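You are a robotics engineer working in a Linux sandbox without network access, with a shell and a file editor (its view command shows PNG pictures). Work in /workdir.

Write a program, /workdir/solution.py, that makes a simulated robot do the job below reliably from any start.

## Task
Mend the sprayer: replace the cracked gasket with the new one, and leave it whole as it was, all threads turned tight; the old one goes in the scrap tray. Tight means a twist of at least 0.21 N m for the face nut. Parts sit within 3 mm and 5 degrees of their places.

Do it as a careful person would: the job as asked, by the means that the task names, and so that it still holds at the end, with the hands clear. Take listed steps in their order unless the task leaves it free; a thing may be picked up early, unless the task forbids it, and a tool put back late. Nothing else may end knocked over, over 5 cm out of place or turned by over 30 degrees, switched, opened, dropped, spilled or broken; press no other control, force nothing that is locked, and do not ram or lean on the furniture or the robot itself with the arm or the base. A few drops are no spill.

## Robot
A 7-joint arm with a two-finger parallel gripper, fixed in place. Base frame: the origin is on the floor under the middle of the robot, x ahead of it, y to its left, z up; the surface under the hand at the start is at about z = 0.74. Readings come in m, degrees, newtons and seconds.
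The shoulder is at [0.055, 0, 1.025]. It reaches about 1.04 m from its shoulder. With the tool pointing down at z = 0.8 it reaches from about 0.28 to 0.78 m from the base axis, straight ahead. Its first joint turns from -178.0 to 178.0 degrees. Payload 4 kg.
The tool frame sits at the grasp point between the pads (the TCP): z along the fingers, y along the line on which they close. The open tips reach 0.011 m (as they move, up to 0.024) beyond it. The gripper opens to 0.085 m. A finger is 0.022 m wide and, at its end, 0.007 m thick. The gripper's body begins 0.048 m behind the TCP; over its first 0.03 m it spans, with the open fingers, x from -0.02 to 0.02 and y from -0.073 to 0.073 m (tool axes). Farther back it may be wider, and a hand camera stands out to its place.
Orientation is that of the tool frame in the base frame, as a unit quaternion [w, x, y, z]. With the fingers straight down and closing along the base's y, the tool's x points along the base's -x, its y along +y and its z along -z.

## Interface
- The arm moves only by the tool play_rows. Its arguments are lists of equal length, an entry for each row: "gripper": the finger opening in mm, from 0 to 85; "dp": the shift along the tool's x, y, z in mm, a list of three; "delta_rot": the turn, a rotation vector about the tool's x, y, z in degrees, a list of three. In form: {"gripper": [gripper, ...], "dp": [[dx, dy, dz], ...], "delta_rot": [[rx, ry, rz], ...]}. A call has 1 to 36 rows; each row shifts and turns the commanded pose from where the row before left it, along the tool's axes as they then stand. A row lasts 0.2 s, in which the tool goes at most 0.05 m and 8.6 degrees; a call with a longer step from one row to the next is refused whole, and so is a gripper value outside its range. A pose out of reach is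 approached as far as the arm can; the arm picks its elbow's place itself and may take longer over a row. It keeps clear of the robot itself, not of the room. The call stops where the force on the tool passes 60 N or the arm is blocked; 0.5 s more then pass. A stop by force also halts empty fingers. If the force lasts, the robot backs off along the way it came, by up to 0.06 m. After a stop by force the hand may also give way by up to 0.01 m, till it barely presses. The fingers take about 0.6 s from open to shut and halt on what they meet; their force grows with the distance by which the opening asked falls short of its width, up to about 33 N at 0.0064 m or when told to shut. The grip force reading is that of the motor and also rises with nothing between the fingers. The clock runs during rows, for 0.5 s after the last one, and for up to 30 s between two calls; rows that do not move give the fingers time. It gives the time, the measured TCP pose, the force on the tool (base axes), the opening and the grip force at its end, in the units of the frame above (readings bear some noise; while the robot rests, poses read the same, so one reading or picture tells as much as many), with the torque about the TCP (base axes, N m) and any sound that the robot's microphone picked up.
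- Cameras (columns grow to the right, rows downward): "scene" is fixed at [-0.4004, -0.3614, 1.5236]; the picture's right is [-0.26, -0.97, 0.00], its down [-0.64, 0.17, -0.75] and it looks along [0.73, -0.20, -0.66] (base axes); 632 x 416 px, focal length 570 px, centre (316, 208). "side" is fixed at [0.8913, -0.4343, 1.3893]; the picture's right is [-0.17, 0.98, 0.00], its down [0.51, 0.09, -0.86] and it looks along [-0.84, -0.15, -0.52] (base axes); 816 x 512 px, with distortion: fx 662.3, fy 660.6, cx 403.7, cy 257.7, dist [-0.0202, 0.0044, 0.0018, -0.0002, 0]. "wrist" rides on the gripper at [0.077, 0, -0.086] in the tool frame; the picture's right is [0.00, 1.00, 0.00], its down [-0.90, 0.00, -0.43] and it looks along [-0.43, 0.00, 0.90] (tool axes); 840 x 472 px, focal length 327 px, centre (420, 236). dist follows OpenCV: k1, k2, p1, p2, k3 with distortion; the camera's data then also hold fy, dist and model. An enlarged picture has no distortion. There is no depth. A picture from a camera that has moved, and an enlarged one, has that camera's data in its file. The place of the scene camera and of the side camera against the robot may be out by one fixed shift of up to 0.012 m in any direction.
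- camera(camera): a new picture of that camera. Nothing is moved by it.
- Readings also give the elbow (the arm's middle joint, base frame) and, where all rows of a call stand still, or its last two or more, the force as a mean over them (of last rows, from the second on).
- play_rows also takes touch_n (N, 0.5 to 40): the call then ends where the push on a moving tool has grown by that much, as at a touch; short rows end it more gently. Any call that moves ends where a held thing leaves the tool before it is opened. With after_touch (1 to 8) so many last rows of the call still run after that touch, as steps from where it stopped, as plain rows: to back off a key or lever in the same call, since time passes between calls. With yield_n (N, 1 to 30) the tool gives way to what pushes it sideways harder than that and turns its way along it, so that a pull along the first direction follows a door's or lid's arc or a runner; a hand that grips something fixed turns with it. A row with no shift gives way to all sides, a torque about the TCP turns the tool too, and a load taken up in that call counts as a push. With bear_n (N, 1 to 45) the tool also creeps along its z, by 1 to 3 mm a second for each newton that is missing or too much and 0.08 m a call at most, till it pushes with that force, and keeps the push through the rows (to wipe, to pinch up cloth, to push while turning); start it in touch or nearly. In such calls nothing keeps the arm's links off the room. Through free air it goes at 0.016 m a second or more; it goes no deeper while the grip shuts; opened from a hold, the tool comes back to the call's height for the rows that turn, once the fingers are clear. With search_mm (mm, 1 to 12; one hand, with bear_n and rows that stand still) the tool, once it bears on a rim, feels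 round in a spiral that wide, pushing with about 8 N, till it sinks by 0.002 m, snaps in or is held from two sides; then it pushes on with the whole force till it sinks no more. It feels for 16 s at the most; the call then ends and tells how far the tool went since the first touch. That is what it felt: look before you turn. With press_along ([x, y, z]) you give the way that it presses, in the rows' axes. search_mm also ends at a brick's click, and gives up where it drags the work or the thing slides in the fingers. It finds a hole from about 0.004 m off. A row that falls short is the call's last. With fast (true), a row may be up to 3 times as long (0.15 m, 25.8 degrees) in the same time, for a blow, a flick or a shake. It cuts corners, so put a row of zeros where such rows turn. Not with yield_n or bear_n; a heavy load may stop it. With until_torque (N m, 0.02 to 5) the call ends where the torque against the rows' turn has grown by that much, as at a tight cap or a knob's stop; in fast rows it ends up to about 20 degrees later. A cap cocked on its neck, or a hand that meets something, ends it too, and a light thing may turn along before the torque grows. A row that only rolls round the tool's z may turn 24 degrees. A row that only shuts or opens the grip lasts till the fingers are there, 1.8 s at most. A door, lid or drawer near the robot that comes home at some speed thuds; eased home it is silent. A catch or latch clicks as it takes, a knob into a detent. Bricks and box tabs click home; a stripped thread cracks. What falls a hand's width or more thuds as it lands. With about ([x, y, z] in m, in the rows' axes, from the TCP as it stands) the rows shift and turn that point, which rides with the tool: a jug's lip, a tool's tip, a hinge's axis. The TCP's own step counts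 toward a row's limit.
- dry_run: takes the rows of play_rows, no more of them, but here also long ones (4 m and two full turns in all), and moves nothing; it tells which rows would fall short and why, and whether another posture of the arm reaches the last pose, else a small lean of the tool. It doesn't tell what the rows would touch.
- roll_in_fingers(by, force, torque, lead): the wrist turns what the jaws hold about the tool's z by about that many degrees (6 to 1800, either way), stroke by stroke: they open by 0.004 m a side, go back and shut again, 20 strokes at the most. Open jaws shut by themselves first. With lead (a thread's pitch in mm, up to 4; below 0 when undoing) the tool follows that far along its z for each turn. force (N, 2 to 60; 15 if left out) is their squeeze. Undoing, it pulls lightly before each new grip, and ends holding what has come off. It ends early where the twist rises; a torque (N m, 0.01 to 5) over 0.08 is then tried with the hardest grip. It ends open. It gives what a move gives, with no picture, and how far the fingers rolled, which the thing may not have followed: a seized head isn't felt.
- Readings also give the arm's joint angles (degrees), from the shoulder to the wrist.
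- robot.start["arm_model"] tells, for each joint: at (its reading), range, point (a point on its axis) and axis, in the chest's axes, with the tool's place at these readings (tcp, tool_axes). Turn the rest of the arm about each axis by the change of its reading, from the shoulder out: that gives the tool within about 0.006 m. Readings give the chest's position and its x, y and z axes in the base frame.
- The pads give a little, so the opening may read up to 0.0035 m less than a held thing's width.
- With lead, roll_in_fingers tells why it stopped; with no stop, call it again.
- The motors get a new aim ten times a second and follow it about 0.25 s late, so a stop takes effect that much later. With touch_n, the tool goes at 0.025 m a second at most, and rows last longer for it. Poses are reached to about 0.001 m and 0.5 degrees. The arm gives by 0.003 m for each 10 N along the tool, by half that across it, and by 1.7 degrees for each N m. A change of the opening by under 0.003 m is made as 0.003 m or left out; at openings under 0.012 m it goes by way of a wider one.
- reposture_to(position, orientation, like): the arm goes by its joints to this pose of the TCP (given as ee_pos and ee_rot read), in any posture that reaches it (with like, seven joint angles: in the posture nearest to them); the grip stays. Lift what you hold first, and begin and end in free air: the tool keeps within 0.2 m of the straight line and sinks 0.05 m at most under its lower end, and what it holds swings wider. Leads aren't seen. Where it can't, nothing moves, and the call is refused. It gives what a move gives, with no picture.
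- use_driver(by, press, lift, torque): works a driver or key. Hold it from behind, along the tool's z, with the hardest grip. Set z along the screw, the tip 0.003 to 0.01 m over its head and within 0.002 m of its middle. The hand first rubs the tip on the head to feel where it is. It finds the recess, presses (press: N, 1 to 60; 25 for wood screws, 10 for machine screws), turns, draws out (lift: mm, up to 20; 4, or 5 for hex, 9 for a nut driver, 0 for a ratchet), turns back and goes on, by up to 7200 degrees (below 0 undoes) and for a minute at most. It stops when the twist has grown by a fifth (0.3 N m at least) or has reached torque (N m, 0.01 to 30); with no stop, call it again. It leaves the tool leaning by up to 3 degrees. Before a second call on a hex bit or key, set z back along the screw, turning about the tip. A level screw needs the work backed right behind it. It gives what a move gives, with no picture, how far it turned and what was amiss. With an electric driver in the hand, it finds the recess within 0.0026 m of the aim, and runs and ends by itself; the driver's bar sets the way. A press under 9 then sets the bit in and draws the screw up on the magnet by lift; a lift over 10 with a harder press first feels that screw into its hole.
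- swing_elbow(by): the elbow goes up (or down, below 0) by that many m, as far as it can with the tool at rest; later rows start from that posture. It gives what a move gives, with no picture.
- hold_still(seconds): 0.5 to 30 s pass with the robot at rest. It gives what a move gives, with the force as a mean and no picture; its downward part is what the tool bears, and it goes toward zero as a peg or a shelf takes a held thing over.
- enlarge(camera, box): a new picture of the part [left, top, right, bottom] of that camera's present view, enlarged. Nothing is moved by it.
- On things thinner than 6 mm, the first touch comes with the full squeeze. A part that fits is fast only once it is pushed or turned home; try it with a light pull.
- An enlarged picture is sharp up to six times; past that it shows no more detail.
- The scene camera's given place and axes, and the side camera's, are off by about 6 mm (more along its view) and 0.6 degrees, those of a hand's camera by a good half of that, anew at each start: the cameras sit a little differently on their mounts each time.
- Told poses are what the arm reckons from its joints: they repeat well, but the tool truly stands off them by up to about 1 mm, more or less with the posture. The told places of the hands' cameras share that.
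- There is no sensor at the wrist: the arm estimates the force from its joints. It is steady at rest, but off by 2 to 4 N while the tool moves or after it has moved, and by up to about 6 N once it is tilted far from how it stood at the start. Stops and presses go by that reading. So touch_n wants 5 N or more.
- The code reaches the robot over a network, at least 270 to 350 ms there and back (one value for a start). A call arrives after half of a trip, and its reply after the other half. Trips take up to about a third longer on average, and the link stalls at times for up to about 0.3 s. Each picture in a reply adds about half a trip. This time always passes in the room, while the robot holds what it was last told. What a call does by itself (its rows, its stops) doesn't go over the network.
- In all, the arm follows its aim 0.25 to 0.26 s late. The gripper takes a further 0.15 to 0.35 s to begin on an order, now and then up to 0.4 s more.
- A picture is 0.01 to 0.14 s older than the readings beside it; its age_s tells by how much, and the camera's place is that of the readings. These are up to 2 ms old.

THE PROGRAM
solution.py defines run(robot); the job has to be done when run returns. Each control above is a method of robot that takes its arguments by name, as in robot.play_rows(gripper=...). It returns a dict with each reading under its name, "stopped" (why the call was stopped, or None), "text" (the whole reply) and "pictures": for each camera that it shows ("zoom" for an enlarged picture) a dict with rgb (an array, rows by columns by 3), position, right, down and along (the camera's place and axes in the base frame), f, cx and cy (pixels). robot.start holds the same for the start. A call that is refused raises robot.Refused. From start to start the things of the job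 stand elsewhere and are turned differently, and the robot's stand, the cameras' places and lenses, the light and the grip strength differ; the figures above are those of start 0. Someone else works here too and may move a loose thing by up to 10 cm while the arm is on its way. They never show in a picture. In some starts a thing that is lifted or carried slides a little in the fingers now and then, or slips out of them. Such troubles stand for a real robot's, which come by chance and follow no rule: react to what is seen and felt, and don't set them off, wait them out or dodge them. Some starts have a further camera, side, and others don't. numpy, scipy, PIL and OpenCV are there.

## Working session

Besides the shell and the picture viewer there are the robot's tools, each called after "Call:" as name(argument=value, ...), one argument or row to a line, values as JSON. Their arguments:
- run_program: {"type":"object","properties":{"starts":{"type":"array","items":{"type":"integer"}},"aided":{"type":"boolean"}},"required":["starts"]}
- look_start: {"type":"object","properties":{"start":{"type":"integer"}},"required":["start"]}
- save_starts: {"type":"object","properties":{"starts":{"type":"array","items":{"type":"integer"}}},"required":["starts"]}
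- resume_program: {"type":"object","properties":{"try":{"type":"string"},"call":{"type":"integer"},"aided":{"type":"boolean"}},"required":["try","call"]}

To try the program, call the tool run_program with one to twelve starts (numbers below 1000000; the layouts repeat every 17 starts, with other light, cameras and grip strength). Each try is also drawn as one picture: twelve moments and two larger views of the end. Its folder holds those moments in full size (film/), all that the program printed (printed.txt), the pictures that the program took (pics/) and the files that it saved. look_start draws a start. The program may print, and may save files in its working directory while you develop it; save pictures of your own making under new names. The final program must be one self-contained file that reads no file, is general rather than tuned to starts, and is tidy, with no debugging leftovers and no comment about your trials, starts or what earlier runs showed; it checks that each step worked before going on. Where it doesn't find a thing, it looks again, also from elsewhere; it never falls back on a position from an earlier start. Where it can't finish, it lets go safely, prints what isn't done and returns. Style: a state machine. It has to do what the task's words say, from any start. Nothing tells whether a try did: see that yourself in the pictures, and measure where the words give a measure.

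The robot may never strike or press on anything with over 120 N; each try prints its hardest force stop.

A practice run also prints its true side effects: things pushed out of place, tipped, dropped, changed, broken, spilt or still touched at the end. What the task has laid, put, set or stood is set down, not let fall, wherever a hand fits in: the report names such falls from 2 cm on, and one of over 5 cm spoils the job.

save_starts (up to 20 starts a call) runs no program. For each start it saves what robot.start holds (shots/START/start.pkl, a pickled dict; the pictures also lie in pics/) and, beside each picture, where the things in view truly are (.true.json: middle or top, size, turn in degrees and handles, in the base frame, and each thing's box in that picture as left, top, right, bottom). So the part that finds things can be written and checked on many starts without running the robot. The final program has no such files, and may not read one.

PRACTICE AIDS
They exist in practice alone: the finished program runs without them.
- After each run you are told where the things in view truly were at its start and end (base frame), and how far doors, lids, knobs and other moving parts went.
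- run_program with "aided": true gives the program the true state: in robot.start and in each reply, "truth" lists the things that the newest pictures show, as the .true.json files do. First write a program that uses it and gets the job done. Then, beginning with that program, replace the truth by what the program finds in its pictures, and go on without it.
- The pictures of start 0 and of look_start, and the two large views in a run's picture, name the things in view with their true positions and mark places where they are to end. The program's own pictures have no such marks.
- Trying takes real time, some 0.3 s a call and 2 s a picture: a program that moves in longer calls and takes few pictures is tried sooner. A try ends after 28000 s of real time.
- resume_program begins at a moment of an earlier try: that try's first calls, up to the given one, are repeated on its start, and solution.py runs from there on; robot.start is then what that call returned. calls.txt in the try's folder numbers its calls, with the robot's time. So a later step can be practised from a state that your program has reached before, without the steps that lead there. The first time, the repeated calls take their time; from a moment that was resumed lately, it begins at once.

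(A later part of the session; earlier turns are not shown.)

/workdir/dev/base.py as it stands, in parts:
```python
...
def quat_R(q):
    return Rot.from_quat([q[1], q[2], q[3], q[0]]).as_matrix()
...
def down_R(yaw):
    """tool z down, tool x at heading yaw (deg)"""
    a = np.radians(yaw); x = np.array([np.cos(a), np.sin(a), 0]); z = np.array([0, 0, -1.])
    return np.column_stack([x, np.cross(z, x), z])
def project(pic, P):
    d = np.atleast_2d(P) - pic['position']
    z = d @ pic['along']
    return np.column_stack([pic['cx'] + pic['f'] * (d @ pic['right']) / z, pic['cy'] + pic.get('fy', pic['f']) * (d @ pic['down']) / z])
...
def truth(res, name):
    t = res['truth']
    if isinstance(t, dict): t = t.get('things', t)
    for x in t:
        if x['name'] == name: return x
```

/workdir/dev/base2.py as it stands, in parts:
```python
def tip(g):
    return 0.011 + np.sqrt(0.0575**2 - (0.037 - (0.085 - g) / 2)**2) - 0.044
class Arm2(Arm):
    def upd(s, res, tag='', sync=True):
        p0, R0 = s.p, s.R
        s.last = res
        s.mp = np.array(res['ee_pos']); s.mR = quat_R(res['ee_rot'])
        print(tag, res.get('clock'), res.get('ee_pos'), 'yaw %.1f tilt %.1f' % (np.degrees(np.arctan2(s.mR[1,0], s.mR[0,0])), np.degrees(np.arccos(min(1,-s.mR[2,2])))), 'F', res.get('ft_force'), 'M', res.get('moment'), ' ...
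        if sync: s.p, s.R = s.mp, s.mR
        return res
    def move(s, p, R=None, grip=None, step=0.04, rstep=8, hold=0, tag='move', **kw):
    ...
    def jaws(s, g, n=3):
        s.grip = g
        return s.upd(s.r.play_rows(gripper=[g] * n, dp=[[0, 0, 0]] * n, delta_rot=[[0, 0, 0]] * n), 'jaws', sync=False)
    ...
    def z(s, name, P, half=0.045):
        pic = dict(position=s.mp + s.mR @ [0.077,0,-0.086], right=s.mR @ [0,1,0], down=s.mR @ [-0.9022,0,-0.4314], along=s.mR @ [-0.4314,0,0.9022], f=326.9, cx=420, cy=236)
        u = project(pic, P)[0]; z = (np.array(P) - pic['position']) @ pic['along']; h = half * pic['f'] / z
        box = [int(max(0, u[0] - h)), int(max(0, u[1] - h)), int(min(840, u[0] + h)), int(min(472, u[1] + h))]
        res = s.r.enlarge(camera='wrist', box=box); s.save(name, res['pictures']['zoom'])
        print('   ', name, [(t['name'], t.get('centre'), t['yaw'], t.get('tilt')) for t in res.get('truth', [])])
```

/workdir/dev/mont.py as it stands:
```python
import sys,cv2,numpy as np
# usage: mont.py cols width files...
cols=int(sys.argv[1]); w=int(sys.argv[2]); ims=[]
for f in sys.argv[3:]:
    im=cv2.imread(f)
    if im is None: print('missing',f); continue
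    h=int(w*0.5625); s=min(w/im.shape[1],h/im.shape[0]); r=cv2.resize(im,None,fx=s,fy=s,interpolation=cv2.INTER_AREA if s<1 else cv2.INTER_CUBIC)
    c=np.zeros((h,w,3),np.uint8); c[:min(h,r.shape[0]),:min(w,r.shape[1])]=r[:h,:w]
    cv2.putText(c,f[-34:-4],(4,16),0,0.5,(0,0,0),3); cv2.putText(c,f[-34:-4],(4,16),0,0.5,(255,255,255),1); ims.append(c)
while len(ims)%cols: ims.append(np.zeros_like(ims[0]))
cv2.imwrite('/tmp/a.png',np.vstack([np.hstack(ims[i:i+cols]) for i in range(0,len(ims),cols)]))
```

View /tmp/a.png

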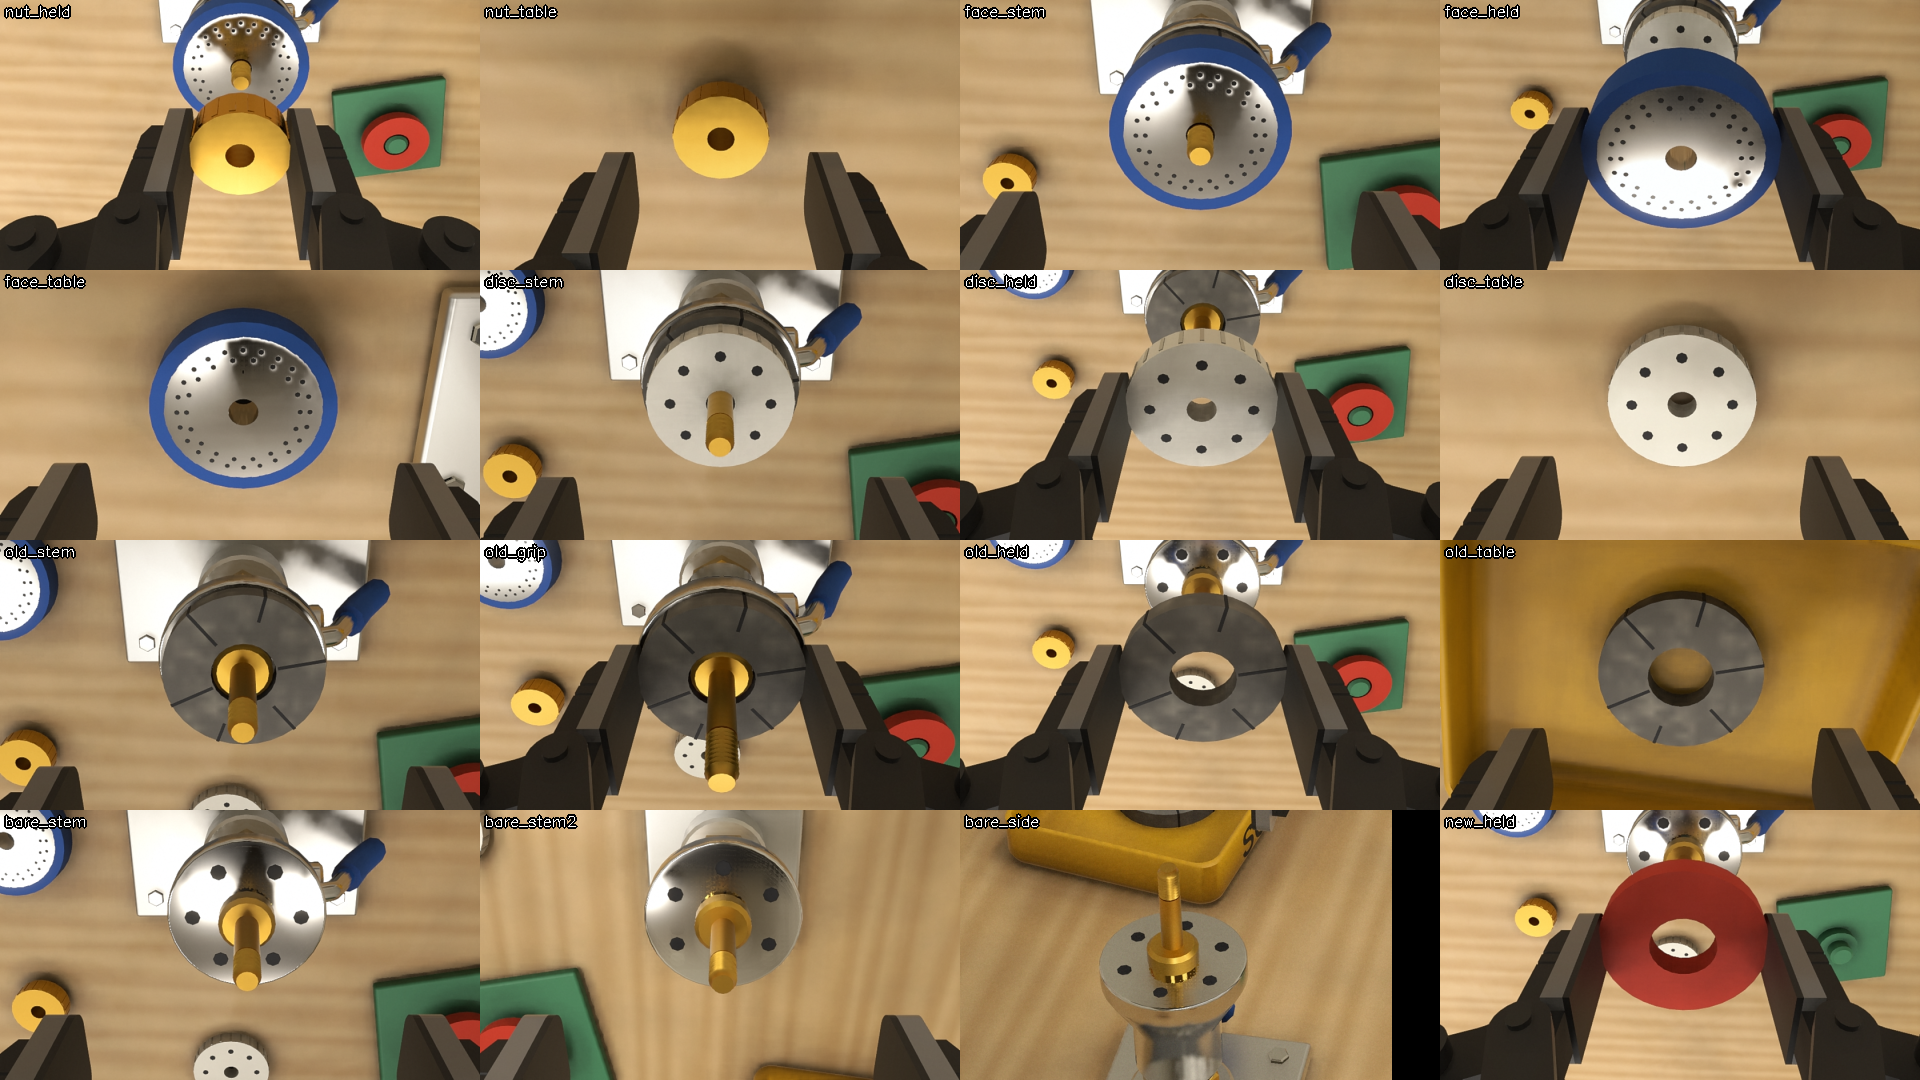

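```bash
cd /workdir && tail -2 runs/005_start0/calls.txt && python3 - <<'EOF'
s=open('dev/base2.py').read()
s=s.replace("""        print('   ', name, [(t['name'], t.get('centre'), t['yaw'], t.get('tilt')) for t in res.get('truth', [])])""",
"""        key = dict(nut='face nut', face='spray face', disc='flow disc', old='cracked gasket', new='new gasket').get(name.split('_')[0])
        print('   ', name, [(t.get('centre'), t['yaw'], t.get('tilt')) for t in res.get('truth', []) if t['name']==key])""")
s=s.replace("""'mean'))))""","""'mean'))).replace('the force on the tool changed by as much as was asked; the commanded pose now lies on the row\\'s line, as far along as the tool got','TOUCH'))""")
open('dev/base2.py','w').write(s)
EOF
cat > dev/e5.py <<'EOF'
def run(robot):
    A = Arm2(robot); A.grip = 0
    S = np.array([0.3, -0.615]); G = np.array([0.174, -0.493]); T = np.array([0.08,-0.679])
    Y = down_R(-90)
    park = dict(nut=[0.42,-0.519], face=[0.42,-0.62], disc=[0.31,-0.47])
    A.move([*S,0.875], Y, step=0.01); A.z('new_low', [*S,0.86])
    A.move([*S,0.855], Y, step=0.002, touch_n=6, tag='seat'); A.z('new_seat', [*S,0.85]); A.jaws(66)
    A.move([*S,0.925], Y); A.z('new_on', [*S,0.85])
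    for name, d, z0, z1 in [('disc',0.047,0.848,0.857),('face',0.058,0.857,0.871),('nut',0.03,0.871,0.886)]:
        xy = park[name]
        A.move([*xy,0.925], Y, grip=d*1000+16); A.move([*xy,0.74+0.0015+tip(d)], Y); A.jaws(0)
        A.move([*xy,0.925], Y); A.move([*S,0.925], Y); A.move([*S, 0.888+0.0015+tip(d)], Y); A.z(name+'_above', [*S,0.89])
        A.move([*S, z0-0.003+tip(d)], Y, step=0.002, touch_n=6, tag='seat'); A.z(name+'_seat', [*S,z1])
        if name == 'nut': break
        A.jaws(d*1000+14); A.move([*S,0.925], Y); A.z(name+'_on', [*S,z1])
    for i in range(6):
        res = A.upd(robot.roll_in_fingers(by=360 if i==0 else 1080, force=25, torque=0.35, lead=1.25), 'roll')
        A.z('nut_r%d'%i, [*S,0.88])
        if res['stopped']: break
    A.move([*S,0.93], grip=50); A.z('nut_end', [*S,0.88])
EOF
cat dev/base.py dev/base2.py dev/e5.py > solution.py
```

```text
135 433.7 s play_rows
136 434.1 s enlarge
```

Call:
resume_program(
  try="005_start0",
  call=136,
  aided=true,
)

```text
start 0: the program ran to its end; ended at 704 s after 50 calls; force stops 0; side effects: none; picture: runs/006_start0/film.png
truly, at the start (base frame, m): new gasket middle [0.174, -0.493, 0.76], turned -171.0 degrees; flow disc middle [0.3, -0.615, 0.852], turned -180.0 degrees; spray face middle [0.3, -0.615, 0.864], turned -180.0 degrees; face nut middle [0.3, -0.615, 0.878], turned -180.0 degrees; cracked gasket middle [0.3, -0.615, 0.844], turned -180.0 degrees; scrap top [0.08, -0.679, 0.744], turned 171.0 degrees
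truly, at the end (base frame, m): new gasket middle [0.301, -0.615, 0.844], turned -169.0 degrees; flow disc middle [0.3, -0.615, 0.852], turned 180.0 degrees; spray face middle [0.3, -0.615, 0.864], turned -180.0 degrees; face nut middle [0.3, -0.615, 0.878], turned -171.0 degrees; cracked gasket middle [0.08, -0.679, 0.748], turned 180.0 degrees; scrap top [0.08, -0.68, 0.744], turned 171.0 degrees; gasket peg middle [0.174, -0.493, 0.753], turned -171.0 degrees; scrap tray middle [0.08, -0.68, 0.752], turned 171.0 degrees; leaflet middle [0.249, -0.9, 0.873], turned 179.0 degrees
086] yaw -89.8 tilt 0.2 F [2.0, 0.3, 1.3] M [-0.25, 0.33, 0.18] gap 0.058 32.6 | 
    face_above [([0.299, -0.614, 0.894], -180.0, 0)]
seat 481.5 [0.2998, -0.6155, 0.8784] yaw -89.8 tilt 0.2 F [1.0, 0.6, 2.1] M [0.08, 0.21, 0.16] gap 0.058 32.8 | stopped in row 18: TOUCH
    face_seat [([0.3, -0.615, 0.864], -180.0, 0)]
jaws 483.9 [0.2998, -0.6155, 0.8784] yaw -89.8 tilt 0.2 F [1.3, 0.3, 1.9] M [0.09, 0.23, 0.16] gap 0.072 0.0 | 
move 485.1 [0.2994, -0.6145, 0.9251] yaw -90.4 tilt 0.4 F [1.6, -0.4, 0.5] M [0.14, 0.27, -0.02] gap 0.072 0.1 | 
    face_on [([0.3, -0.615, 0.864], -180.0, 0)]
move 487.2 [0.4205, -0.518, 0.9245] yaw -89.9 tilt 0.2 F [1.9, 0.5, -0.5] M [-0.1, 0.04, 0.15] gap 0.046 0.1 | 
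move 488.8 [0.4214, -0.5204, 0.766] yaw -89.8 tilt 0.1 F [0.8, 1.5, 0.8] M [-0.14, 0.15, 0.03] gap 0.046 0.0 | 
jaws 490.6 [0.4207, -0.5192, 0.7657] yaw -90.3 tilt 0.1 F [1.4, 1.3, 0.6] M [-0.07, 0.24, 0.01] gap 0.03 32.7 | 
move 492.3 [0.4187, -0.5186, 0.9244] yaw -90.3 tilt 0.2 F [1.8, -0.4, -0.6] M [0.2, 0.28, 0.06] gap 0.03 32.8 | 
move 494.1 [0.2997, -0.6149, 0.9245] yaw -90.2 tilt 0.3 F [1.1, 0.5, -1.2] M [0.02, 0.14, 0.08] gap 0.03 33.1 | 
move 495.1 [0.3, -0.6148, 0.9141] yaw -90.2 tilt 0.3 F [1.0, 0.0, 0.2] M [0.02, 0.24, 0.02] gap 0.03 32.7 | 
    nut_above [([0.3, -0.614, 0.896], 178.0, 0)]
seat 498.4 [0.3, -0.6151, 0.9039] yaw -89.7 tilt 0.2 F [0.0, -0.1, -0.8] M [-0.08, 0.12, 0.05] gap 0.03 32.6 | stopped in row 9: TOUCH
    nut_seat [([0.3, -0.615, 0.886], 178.0, 0)]
roll 532.6 [0.2999, -0.6147, 0.9034] yaw -89.8 tilt 0.5 F [1.0, 0.3, 0.2] M [-0.23, 0.05, 0.11] gap 0.0449 0.0 | fingers rolled: 360.0 / strokes: 4
    nut_r0 [([0.3, -0.615, 0.885], 178.0, 0)]
roll 598.5 [0.2999, -0.6146, 0.9005] yaw 120.3 tilt 0.7 F [1.6, -1.0, -0.2] M [0.26, 0.28, 0.3] gap 0.0449 0.0 | fingers rolled: 870.0 / strokes: 6
    nut_r1 [([0.3, -0.615, 0.881], 28.0, 0)]
roll 660.7 [0.3001, -0.6151, 0.898] yaw 120.2 tilt 0.6 F [1.5, 2.4, 0.7] M [-0.25, 0.21, 0.11] gap 0.0449 0.1 | fingers rolled: 720.0 / strokes: 5
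    nut_r2 [([0.3, -0.615, 0.879], 27.0, 0)]
roll 700.8 [0.2998, -0.6142, 0.8983] yaw -59.7 tilt 0.6 F [-0.9, 0.9, 0.2] M [0.08, -0.16, 0.18] gap 0.0451 0.0 | fingers rolled: 226.0 / strokes: 4 / stopped: the twist at the wrist rose to the torque asked for
    nut_r3 [([0.3, -0.615, 0.878], -171.0, 0)]
move 702.9 [0.2998, -0.6155, 0.9299] yaw -59.7 tilt 0.6 F [-0.6, 1.0, 1.3] M [-0.13, 0.0, 0.19] gap 0.0499 0.0 | 
    nut_end [([0.3, -0.615, 0.878], -171.0, 0)]
```

```bash
cd /workdir/runs/006* && cut -c1-300 printed.txt | grep -v '^move' | head -28; python3 /workdir/dev/mont.py 4 480 new_low.png new_on.png disc_above.png disc_on.png face_above.png face_on.png nut_seat.png nut_end.png; cat calls.txt | grep -n roll | tail -4
```

```text
    new_low [([0.299, -0.615, 0.858], -171.0, 1)]
seat 438.9 [0.2992, -0.6144, 0.8679] yaw -90.0 tilt 0.2 F [1.5, 0.9, 2.3] M [-0.06, 0.12, 0.26] gap 0.0512 32.6 | stopped in row 8: TOUCH
    new_seat [([0.299, -0.616, 0.85], -170.0, 1)]
jaws 441.3 [0.2991, -0.6145, 0.8679] yaw -90.2 tilt 0.2 F [1.5, 0.5, 1.9] M [-0.08, 0.13, 0.25] gap 0.066 0.1 | 
    new_on [([0.301, -0.615, 0.844], -169.0, 0)]
jaws 448.9 [0.3104, -0.4696, 0.7631] yaw -90.0 tilt 0.1 F [2.6, 0.1, 1.4] M [0.1, 0.34, 0.02] gap 0.0468 33.0 | 
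    disc_above [([0.3, -0.615, 0.893], 180.0, 0)]
seat 460.0 [0.2997, -0.6149, 0.8711] yaw -90.0 tilt 0.1 F [-0.7, 2.5, -1.0] M [-0.37, -0.09, 0.26] gap 0.0468 32.9 | stopped in row 23: TOUCH
    disc_seat [([0.3, -0.615, 0.853], 180.0, 0)]
jaws 462.4 [0.2998, -0.615, 0.8711] yaw -90.0 tilt 0.1 F [-0.6, 2.3, -1.5] M [-0.37, -0.07, 0.26] gap 0.0607 0.0 | 
    disc_on [([0.3, -0.615, 0.852], 180.0, 0)]
jaws 470.9 [0.4206, -0.62, 0.7614] yaw -89.8 tilt 0.2 F [1.8, -0.1, -0.1] M [-0.12, 0.3, 0.1] gap 0.058 32.6 | 
    face_above [([0.299, -0.614, 0.894], -180.0, 0)]
seat 481.5 [0.2998, -0.6155, 0.8784] yaw -89.8 tilt 0.2 F [1.0, 0.6, 2.1] M [0.08, 0.21, 0.16] gap 0.058 32.8 | stopped in row 18: TOUCH
    face_seat [([0.3, -0.615, 0.864], -180.0, 0)]
jaws 483.9 [0.2998, -0.6155, 0.8784] yaw -89.8 tilt 0.2 F [1.3, 0.3, 1.9] M [0.09, 0.23, 0.16] gap 0.072 0.0 | 
    face_on [([0.3, -0.615, 0.864], -180.0, 0)]
jaws 490.6 [0.4207, -0.5192, 0.7657] yaw -90.3 tilt 0.1 F [1.4, 1.3, 0.6] M [-0.07, 0.24, 0.01] gap 0.03 32.7 | 
    nut_above [([0.3, -0.614, 0.896], 178.0, 0)]
seat 498.4 [0.3, -0.6151, 0.9039] yaw -89.7 tilt 0.2 F [0.0, -0.1, -0.8] M [-0.08, 0.12, 0.05] gap 0.03 32.6 | stopped in row 9: TOUCH
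    nut_seat [([0.3, -0.615, 0.886], 178.0, 0)]
roll 532.6 [0.2999, -0.6147, 0.9034] yaw -89.8 tilt 0.5 F [1.0, 0.3, 0.2] M [-0.23, 0.05, 0.11] gap 0.0449 0.0 | fingers rolled: 360.0 / strokes: 4
    nut_r0 [([0.3, -0.615, 0.885], 178.0, 0)]
roll 598.5 [0.2999, -0.6146, 0.9005] yaw 120.3 tilt 0.7 F [1.6, -1.0, -0.2] M [0.26, 0.28, 0.3] gap 0.0449 0.0 | fingers rolled: 870.0 / strokes: 6
    nut_r1 [([0.3, -0.615, 0.881], 28.0, 0)]
roll 660.7 [0.3001, -0.6151, 0.898] yaw 120.2 tilt 0.6 F [1.5, 2.4, 0.7] M [-0.25, 0.21, 0.11] gap 0.0449 0.1 | fingers rolled: 720.0 / strokes: 5
    nut_r2 [([0.3, -0.615, 0.879], 27.0, 0)]
roll 700.8 [0.2998, -0.6142, 0.8983] yaw -59.7 tilt 0.6 F [-0.9, 0.9, 0.2] M [0.08, -0.16, 0.18] gap 0.0451 0.0 | fingers rolled: 226.0 / strokes: 4 / stopped: the twist at the wrist rose to the torque asked for
177:177 532.6 s roll_in_fingers
179:179 598.5 s roll_in_fingers
181:181 660.7 s roll_in_fingers
183:183 700.8 s roll_in_fingers
```

View /tmp/a.png

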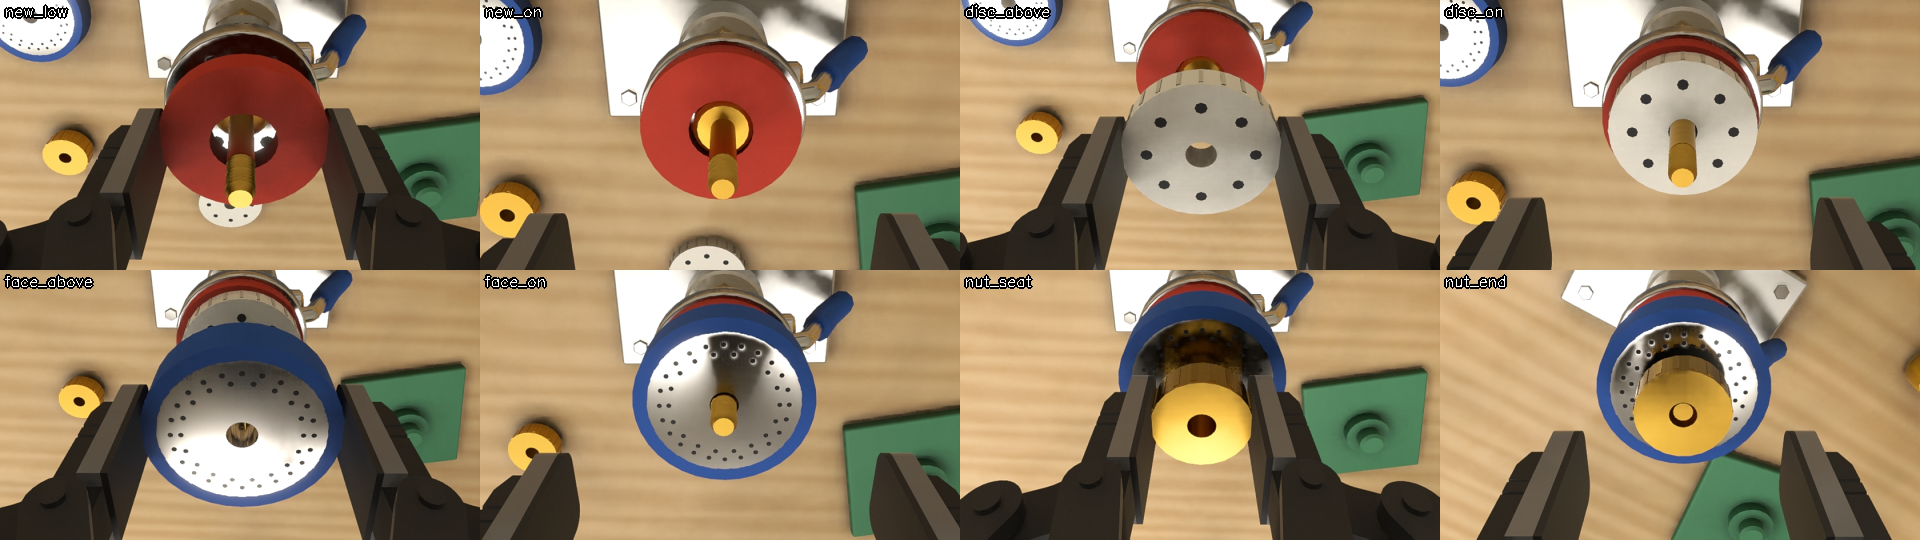

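```bash
cd /workdir && cat > dev/e6.py <<'EOF'
def run(robot):
    A = Arm2(robot); A.grip = 45
    A.jaws(0)
    def step(a):
        res = robot.play_rows(gripper=[0]*3, dp=[[0,0,0]]*3, delta_rot=[[0,0,a],[0,0,0],[0,0,0]])
        R = quat_R(res['ee_rot'])
        t = truth(robot.enlarge(camera='wrist', box=[380,280,460,360]), 'face nut')
        print(a, 'yaw %.1f' % np.degrees(np.arctan2(R[1,0],R[0,0])), 'Mz', res['moment'][2], 'nut', t['yaw'], t['centre'][2], res['stopped'], [l for l in res['text'].split('\n') if 'sound' in l or 'crack' in l])
    for a in [0,2,2,2,2,2,2,2,2,2,2,4,4,4,4,4,4,-2,-2,-2,-2,-4,-4,-4,-4,-4,-4,-4,-4,-4,-4,-8,-8,-8,-8]: step(a)
EOF
cat dev/base.py dev/base2.py dev/e6.py > solution.py
```

```text
(no output)
```

Call:
resume_program(
  try="006_start0",
  call=183,
  aided=true,
)

```text
start 0: the program ran to its end; ended at 772 s after 71 calls; force stops 0; side effects: sp nut is still touched; picture: runs/007_start0/film.png
truly, at the start (base frame, m): new gasket middle [0.174, -0.493, 0.76], turned -171.0 degrees; flow disc middle [0.3, -0.615, 0.852], turned -180.0 degrees; spray face middle [0.3, -0.615, 0.864], turned -180.0 degrees; face nut middle [0.3, -0.615, 0.878], turned -180.0 degrees; cracked gasket middle [0.3, -0.615, 0.844], turned -180.0 degrees; scrap top [0.08, -0.679, 0.744], turned 171.0 degrees
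truly, at the end (base frame, m): new gasket middle [0.301, -0.615, 0.844], turned -168.0 degrees; flow disc middle [0.3, -0.615, 0.852], turned -177.0 degrees; spray face middle [0.3, -0.615, 0.864], turned -177.0 degrees; face nut middle [0.3, -0.615, 0.878], turned -166.0 degrees; cracked gasket middle [0.08, -0.679, 0.748], turned 180.0 degrees; scrap top [0.08, -0.68, 0.744], turned 171.0 degrees; gasket peg middle [0.174, -0.493, 0.753], turned -171.0 degrees; scrap tray middle [0.08, -0.68, 0.752], turned 171.0 degrees; leaflet middle [0.249, -0.9, 0.873], turned 179.0 degrees
jaws 703.1 [0.2997, -0.6142, 0.8984] yaw -59.7 tilt 0.6 F [-1.3, 1.5, 1.0] M [0.09, -0.35, 0.21] gap 0.0276 33.2 | 
0 yaw -59.7 Mz 0.24 nut -171.0 0.878 None []
2 yaw -60.7 Mz 0.63 nut -172.0 0.878 None []
2 yaw -62.7 Mz 0.83 nut -172.0 0.878 None []
2 yaw -64.8 Mz 0.66 nut -173.0 0.878 None []
2 yaw -66.7 Mz 0.6 nut -173.0 0.878 None []
2 yaw -68.8 Mz 0.55 nut -173.0 0.878 None []
2 yaw -70.8 Mz 0.65 nut -173.0 0.878 None []
2 yaw -73.0 Mz 0.6 nut -174.0 0.878 None []
2 yaw -75.0 Mz 0.63 nut -174.0 0.878 None []
2 yaw -77.1 Mz 0.47 nut -174.0 0.878 None []
2 yaw -79.1 Mz 0.3 nut -174.0 0.878 None []
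4 yaw -83.0 Mz 0.39 nut -174.0 0.878 None []
4 yaw -87.2 Mz 0.51 nut -174.0 0.878 None []
4 yaw -91.5 Mz 0.31 nut -174.0 0.878 None []
4 yaw -95.5 Mz 0.17 nut -174.0 0.878 None []
4 yaw -99.5 Mz 0.28 nut -174.0 0.878 None []
4 yaw -103.8 Mz -0.05 nut -174.0 0.878 None []
-2 yaw -102.7 Mz -0.52 nut -173.0 0.878 None []
-2 yaw -100.6 Mz -0.34 nut -172.0 0.878 None []
-2 yaw -98.5 Mz -0.22 nut -171.0 0.878 None []
-2 yaw -96.5 Mz -0.26 nut -171.0 0.878 None []
-4 yaw -92.5 Mz -0.11 nut -170.0 0.878 None []
-4 yaw -88.5 Mz -0.18 nut -169.0 0.878 None []
-4 yaw -84.3 Mz -0.01 nut -169.0 0.878 None []
-4 yaw -80.2 Mz -0.25 nut -168.0 0.878 None []
-4 yaw -75.9 Mz 0.01 nut -168.0 0.878 None []
-4 yaw -72.0 Mz 0.0 nut -168.0 0.878 None []
-4 yaw -67.7 Mz -0.1 nut -168.0 0.878 None []
-4 yaw -63.9 Mz 0.07 nut -168.0 0.878 None []
-4 yaw -59.6 Mz 0.13 nut -168.0 0.878 None []
-4 yaw -56.2 Mz 0.0 nut -168.0 0.878 None []
-8 yaw -48.3 Mz -0.43 nut -167.0 0.878 None []
-8 yaw -40.4 Mz -0.29 nut -166.0 0.878 None []
-8 yaw -32.2 Mz -0.15 nut -166.0 0.878 None []
-8 yaw -23.8 Mz -0.03 nut -166.0 0.878 None []
```

```bash
cd /workdir && cat > dev/e7.py <<'EOF'
def run(robot):
    A = Arm2(robot); A.grip = 45
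    S = np.array([0.3, -0.615])
    def step(a, g=0, **kw):
        res = robot.play_rows(gripper=[g]*3, dp=[[0,0,0]]*3, delta_rot=[[0,0,a],[0,0,0],[0,0,0]], **kw)
        R = quat_R(res['ee_rot']); A.mp=np.array(res['ee_pos']); A.mR=R
        t = truth(robot.enlarge(camera='wrist', box=[380,280,460,360]), 'face nut') if g==0 else dict(yaw=0)
        print(a, g, 'yaw %.1f' % np.degrees(np.arctan2(R[1,0],R[0,0])), 'Mz', res['moment'][2], 'gap', res['finger_gap'], 'nut', t['yaw'], res['stopped'])
    for a in [2,2,2,2,2,-2,-2,-2,-2,-2]: step(a, 45)
    step(0); A.z('grip', [*S,0.88], 0.03)
    for i in range(3):
        step(1); step(1); step(1); step(0, 45); step(0)
    A.z('grip2', [*S,0.88], 0.03)
    step(0, 45); step(30/2, 45); step(30/2, 45); step(0); A.z('grip3', [*S,0.88], 0.03)
    step(1); step(1); step(1); step(0, 45)
    A.upd(robot.roll_in_fingers(by=90, force=25, torque=0.6, lead=1.25)); A.z('nut_a', [*S,0.88], 0.03)
    A.upd(robot.roll_in_fingers(by=90, force=25, torque=1.0, lead=1.25)); A.z('nut_b', [*S,0.88], 0.03)
    A.upd(robot.roll_in_fingers(by=-90, force=30, torque=1.0, lead=-1.25)); A.z('nut_c', [*S,0.88], 0.03)
EOF
cat dev/base.py dev/base2.py dev/e7.py > solution.py
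```

```text
(no output)
```

Call:
resume_program(
  try="006_start0",
  call=183,
  aided=true,
)

```text
start 0: the program ran to its end; ended at 806 s after 60 calls; force stops 0; side effects: none; picture: runs/008_start0/film.png
truly, at the start (base frame, m): new gasket middle [0.174, -0.493, 0.76], turned -171.0 degrees; flow disc middle [0.3, -0.615, 0.852], turned -180.0 degrees; spray face middle [0.3, -0.615, 0.864], turned -180.0 degrees; face nut middle [0.3, -0.615, 0.878], turned -180.0 degrees; cracked gasket middle [0.3, -0.615, 0.844], turned -180.0 degrees; scrap top [0.08, -0.679, 0.744], turned 171.0 degrees
truly, at the end (base frame, m): new gasket middle [0.301, -0.615, 0.844], turned -170.0 degrees; flow disc middle [0.3, -0.615, 0.852], turned 179.0 degrees; spray face middle [0.3, -0.615, 0.864], turned 179.0 degrees; face nut middle [0.3, -0.615, 0.878], turned -173.0 degrees; cracked gasket middle [0.08, -0.679, 0.748], turned 180.0 degrees; scrap top [0.08, -0.68, 0.744], turned 171.0 degrees; gasket peg middle [0.174, -0.493, 0.753], turned -171.0 degrees; scrap tray middle [0.08, -0.68, 0.752], turned 171.0 degrees; leaflet middle [0.249, -0.9, 0.873], turned 179.0 degrees
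2 45 yaw -61.7 Mz 0.14 gap 0.0451 nut 0 None
2 45 yaw -63.6 Mz 0.06 gap 0.0451 nut 0 None
2 45 yaw -65.6 Mz 0.13 gap 0.0451 nut 0 None
2 45 yaw -67.4 Mz 0.16 gap 0.0451 nut 0 None
2 45 yaw -69.6 Mz 0.0 gap 0.0451 nut 0 None
-2 45 yaw -67.8 Mz 0.06 gap 0.0451 nut 0 None
-2 45 yaw -65.6 Mz 0.09 gap 0.0451 nut 0 None
-2 45 yaw -63.6 Mz 0.08 gap 0.0451 nut 0 None
-2 45 yaw -61.8 Mz -0.03 gap 0.0451 nut 0 None
-2 45 yaw -59.9 Mz 0.02 gap 0.0451 nut 0 None
0 0 yaw -59.7 Mz 0.03 gap 0.0276 nut -171.0 None
    grip []
1 0 yaw -60.1 Mz 0.38 gap 0.0281 nut -172.0 None
1 0 yaw -60.8 Mz 0.54 gap 0.0281 nut -172.0 None
1 0 yaw -61.6 Mz 0.55 gap 0.0281 nut -172.0 None
0 45 yaw -62.8 Mz 0.11 gap 0.0451 nut 0 None
0 0 yaw -62.5 Mz 0.31 gap 0.0281 nut -172.0 None
1 0 yaw -62.5 Mz 0.76 gap 0.0281 nut -173.0 None
1 0 yaw -63.8 Mz 0.59 gap 0.0283 nut -173.0 None
1 0 yaw -64.7 Mz 0.65 gap 0.0283 nut -173.0 None
0 45 yaw -65.9 Mz 0.14 gap 0.0456 nut 0 None
0 0 yaw -65.7 Mz 0.19 gap 0.0283 nut -173.0 None
1 0 yaw -65.7 Mz 0.73 gap 0.0283 nut -174.0 None
1 0 yaw -66.7 Mz 0.67 gap 0.0283 nut -174.0 None
1 0 yaw -67.7 Mz 0.59 gap 0.0288 nut -174.0 None
0 45 yaw -68.9 Mz 0.16 gap 0.0449 nut 0 None
0 0 yaw -68.7 Mz 0.17 gap 0.0288 nut -174.0 None
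    grip2 []
0 45 yaw -68.7 Mz 0.15 gap 0.0449 nut 0 None
15.0 45 yaw -83.8 Mz 0.05 gap 0.0449 nut 0 None
15.0 45 yaw -98.8 Mz 0.15 gap 0.0449 nut 0 None
0 0 yaw -98.8 Mz 0.12 gap 0.0288 nut -174.0 None
    grip3 []
1 0 yaw -99.8 Mz 0.14 gap 0.0288 nut -174.0 None
1 0 yaw -100.6 Mz 0.15 gap 0.0288 nut -174.0 None
1 0 yaw -101.9 Mz 0.2 gap 0.0283 nut -174.0 None
0 45 yaw -101.4 Mz 0.22 gap 0.0449 nut 0 None
 780.6 [0.3002, -0.615, 0.8989] yaw 163.2 tilt 0.3 F [2.8, 1.4, 0.1] M [-0.03, 0.32, 0.16] gap 0.0432 0.0 | fingers rolled: 90.0 / strokes: 3
    nut_a [([0.3, -0.615, 0.878], -174.0, 0)]
 796.3 [0.3001, -0.6151, 0.8989] yaw 134.0 tilt 0.5 F [1.8, -0.4, -1.5] M [0.12, 0.24, 0.12] gap 0.042 0.1 | fingers rolled: 90.0 / strokes: 2
    nut_b [([0.3, -0.615, 0.878], -175.0, 0)]
 805.3 [0.2996, -0.6153, 0.8988] yaw -135.7 tilt 0.7 F [1.5, -2.1, 0.5] M [0.31, 0.13, 0.04] gap 0.0449 0.1 | fingers rolled: -90.0 / strokes: 2
    nut_c [([0.3, -0.615, 0.878], -173.0, 0)]
```

```bash
cd /workdir/runs/008* && python3 /workdir/dev/mont.py 2 700 grip.png grip3.png ../004_start0/z2.png nut_c.png
```

```text
(no output)
```

View /tmp/a.png

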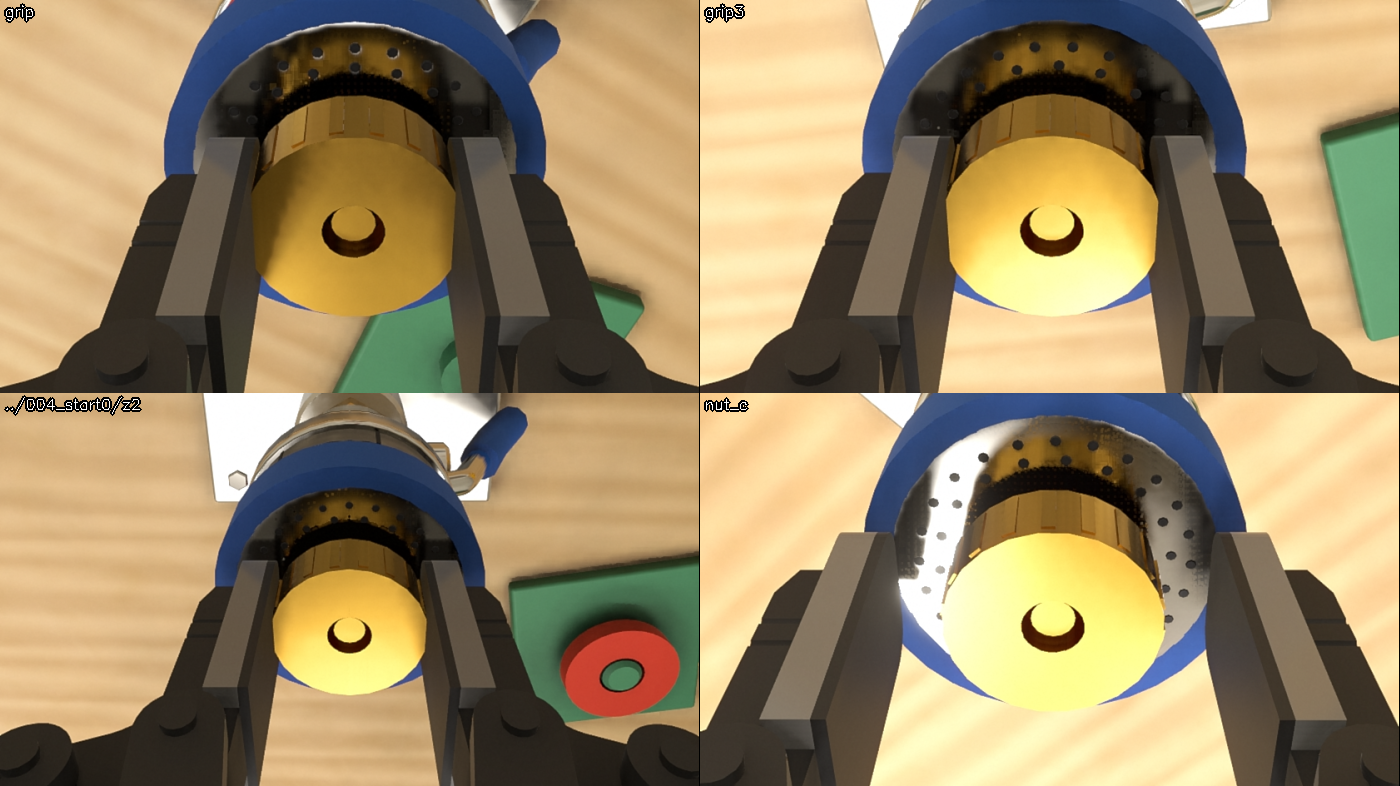

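```bash
cd /workdir && cat > dev/e8.py <<'EOF'
SH = np.array([0.055,0,1.025])
NAMES = dict(nut='face nut', face='spray face', disc='flow disc', old='cracked gasket', new='new gasket', tray='scrap', peg='gasket peg')
DIM = dict(nut=(0.03,0.015), face=(0.058,0.014), disc=(0.047,0.009), old=(0.052,0.008), new=(0.052,0.008))
def heading(p): return np.degrees(np.arctan2(p[1]-SH[1], p[0]-SH[0]))
def pose(p, yaw=None):
    h = heading(p); yaw = h if yaw is None else yaw
    ax = np.array([np.sin(np.radians(h)), -np.cos(np.radians(h)), 0])
    for lean in range(0, 40):
        R = Rot.from_rotvec(ax*np.radians(lean)).as_matrix() @ down_R(yaw)
        if np.linalg.norm(np.array(p) - 0.3095*R[:,2] - SH) < 0.728: break
    return R
class Drop(Exception): pass
def run(robot):
    A = Arm2(robot); K = {}; cnt=[0]
    def note(res):
        for t in res.get('truth', []):
            c = np.array(t.get('centre', t.get('top')))
            K[t['name']] = dict(t, c=c)
    def keep(name, res, cam):
        note(res); pic = dict(res['pictures'][cam]); pic['truth'] = res.get('truth'); pic['p']=A.mp; pic['R']=A.mR; pic['gap']=A.last['finger_gap']
        pic['rgb'] = cv2.imencode('.png', pic['rgb'])[1]
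        cnt[0]+=1; pickle.dump(pic, open('%02d_%s.pkl'%(cnt[0],name),'wb'))
        k = NAMES.get(name.split('_')[0])
        if k in K: print('   ', name, K[k]['c'], K[k]['yaw'], K[k].get('tilt'), 'intool', np.round(A.mR.T@(K[k]['c']-A.mp)*1000,1))
    def full(name, cam='wrist'): keep(name, robot.camera(camera=cam), cam)
    def zoom(name, P, half=0.042):
        pic = dict(position=A.mp + A.mR @ [0.077,0,-0.086], right=A.mR @ [0,1,0], down=A.mR @ [-0.9022,0,-0.4314], along=A.mR @ [-0.4314,0,0.9022], f=326.9, cx=420, cy=236)
        u = project(pic, P)[0]; z = (np.array(P) - pic['position']) @ pic['along']; h = half * pic['f'] / z
        box = [int(max(0, u[0] - h)), int(max(0, u[1] - h)), int(min(840, u[0] + h)), int(min(472, u[1] + h))]
        keep(name, robot.enlarge(camera='wrist', box=box), 'zoom')
    def go(p, yaw=None, **kw):
        res = A.move(p, pose(p, yaw), **kw)
        if res['stopped'] and 'touch_n' not in kw: 
            print('STOPPED', res['stopped']); raise Drop()
        return res
    def held(name): zoom(name, A.mp + A.mR @ [0,0,0.013])
    note(robot.start); A.mp, A.mR = A.p, A.R
    S = K['spray face']['c'][:2].copy(); h = heading(S); u = np.array([np.cos(np.radians(h)), np.sin(np.radians(h)), 0])
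    j7 = robot.start['joint angles'][6]; y0 = np.degrees(np.arctan2(A.R[1,0], A.R[0,0])); h0 = heading(A.p)
    rel = (y0-h0-j7+180)%360-180+j7
    P = SH + u*0.56; P[2] = 1.12
    go((A.p+P)/2, (h0+h)/2+rel/2, step=0.045); go(P, h, step=0.045); full('survey')
    for i,(dy,z) in enumerate([(0,0.955),(-80,0.955),(-80,0.915),(0,0.915),(80,0.915),(80,0.955)]):
        go([*S,z], h+dy); zoom('cal%d'%i, [*S,0.875])
    spots=[]
    for k in range(3):
        best=None
        for dx in np.arange(-0.2,0.201,0.01):
            for dy in np.arange(-0.2,0.201,0.01):
                q = S+[dx,dy]; d=np.hypot(dx,dy); r=np.linalg.norm(q-SH[:2])
                if d<0.125 or d>0.22 or r>0.68 or r<0.45: continue
                if np.linalg.norm(q-K['new gasket']['c'][:2])<0.13 or np.linalg.norm(q-K['scrap']['c'][:2])<0.15 or any(np.linalg.norm(q-s)<0.09 for s in spots): continue
                if best is None or d<best[0]: best=(d,q)
        spots.append(best[1])
    park=dict(zip(['nut','face','disc'],spots))
    try:
        go([*S,0.93], h, grip=46); go([*S,0.8735+tip(0.03)], h); A.jaws(0)
        for i in range(7):
            res = A.upd(robot.roll_in_fingers(by=-1080, force=30, torque=1.0, lead=-1.25), 'roll')
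            if res['stopped']: break
        A.grip=0
        for name, z0 in [('nut',0.871),('face',0.857),('disc',0.848),('old',0.840)]:
            d,t = DIM[name]
            if name!='nut':
                go([*S,0.925], h, grip=d*1000+16); zoom(name+'_stem', [*S,z0+t])
                go([*S, z0+0.0015+tip(d)], h); A.jaws(0)
            else:
                A.move(A.p+[0,0,0.012], step=0.006); A.move(A.p, Rot.from_rotvec([0,0,np.radians(((h-np.degrees(np.arctan2(A.R[1,0],A.R[0,0]))-A.last['joint angles'][6]*-1+180)%360-180-A.last['joint angles'][6])/2)]).as_matrix()@A.R)
            go([*S,0.925], h, step=0.008); held(name+'_held0')
            xy = park.get(name, K['scrap']['c'][:2])
            go([*xy,0.925], step=0.025); go([*xy,0.80], step=0.025); held(name+'_held1')
            if name=='old':
                full('tray_over'); xy = K['scrap']['c'][:2]; go([*xy,0.80], step=0.025)
            go([*xy,0.775]); go([*xy,0.75], step=0.002, touch_n=6, tag='set'); A.jaws(d*1000+14); go([*xy,0.82]); zoom(name+'_table',[*xy,0.74+t]); go([*xy,0.925])
        go([*S,0.925], h); zoom('bare',[*S,0.85])
        for name, z0 in [('new',0.840),('disc',0.848),('face',0.857),('nut',0.871)]:
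            d,t = DIM[name]
            c = K[NAMES[name]]['c']; go([*c[:2],0.925], grip=d*1000+18); full(name+'_far')
            c = K[NAMES[name]]['c']; go([*c[:2],0.925]); go(c+[0,0,0.07]); zoom(name+'_near', c)
            c = K[NAMES[name]]['c']; go(c+[0,0,0.07]); go(c+[0,0,-t/2+0.0015+tip(d)]); A.jaws(0); held(name+'_held2')
            go([*c[:2],0.925], step=0.025); go([*S,0.925], h, step=0.025); held(name+'_held3')
            off = K[NAMES[name]]['c']-A.mp; xy = S-off[:2]
            go([*xy, 0.888+t/2-off[2]], h); go([*xy, z0-0.004+t/2-off[2]], h, step=0.002, touch_n=6, tag='seat'); held(name+'_seat')
            if name=='nut': break
            A.jaws(d*1000+14); go([*S,0.925], h); zoom(name+'_on',[*S,z0+t])
    except Drop:
        A.upd(robot.hold_still(seconds=2)); full('drop'); full('dropscene','scene'); full('dropside','side')
        print({k:(v['c'].tolist(), v.get('tilt')) for k,v in K.items()})
EOF
cat dev/base.py dev/base2.py dev/e8.py > solution.py
```

```text
(no output)
```

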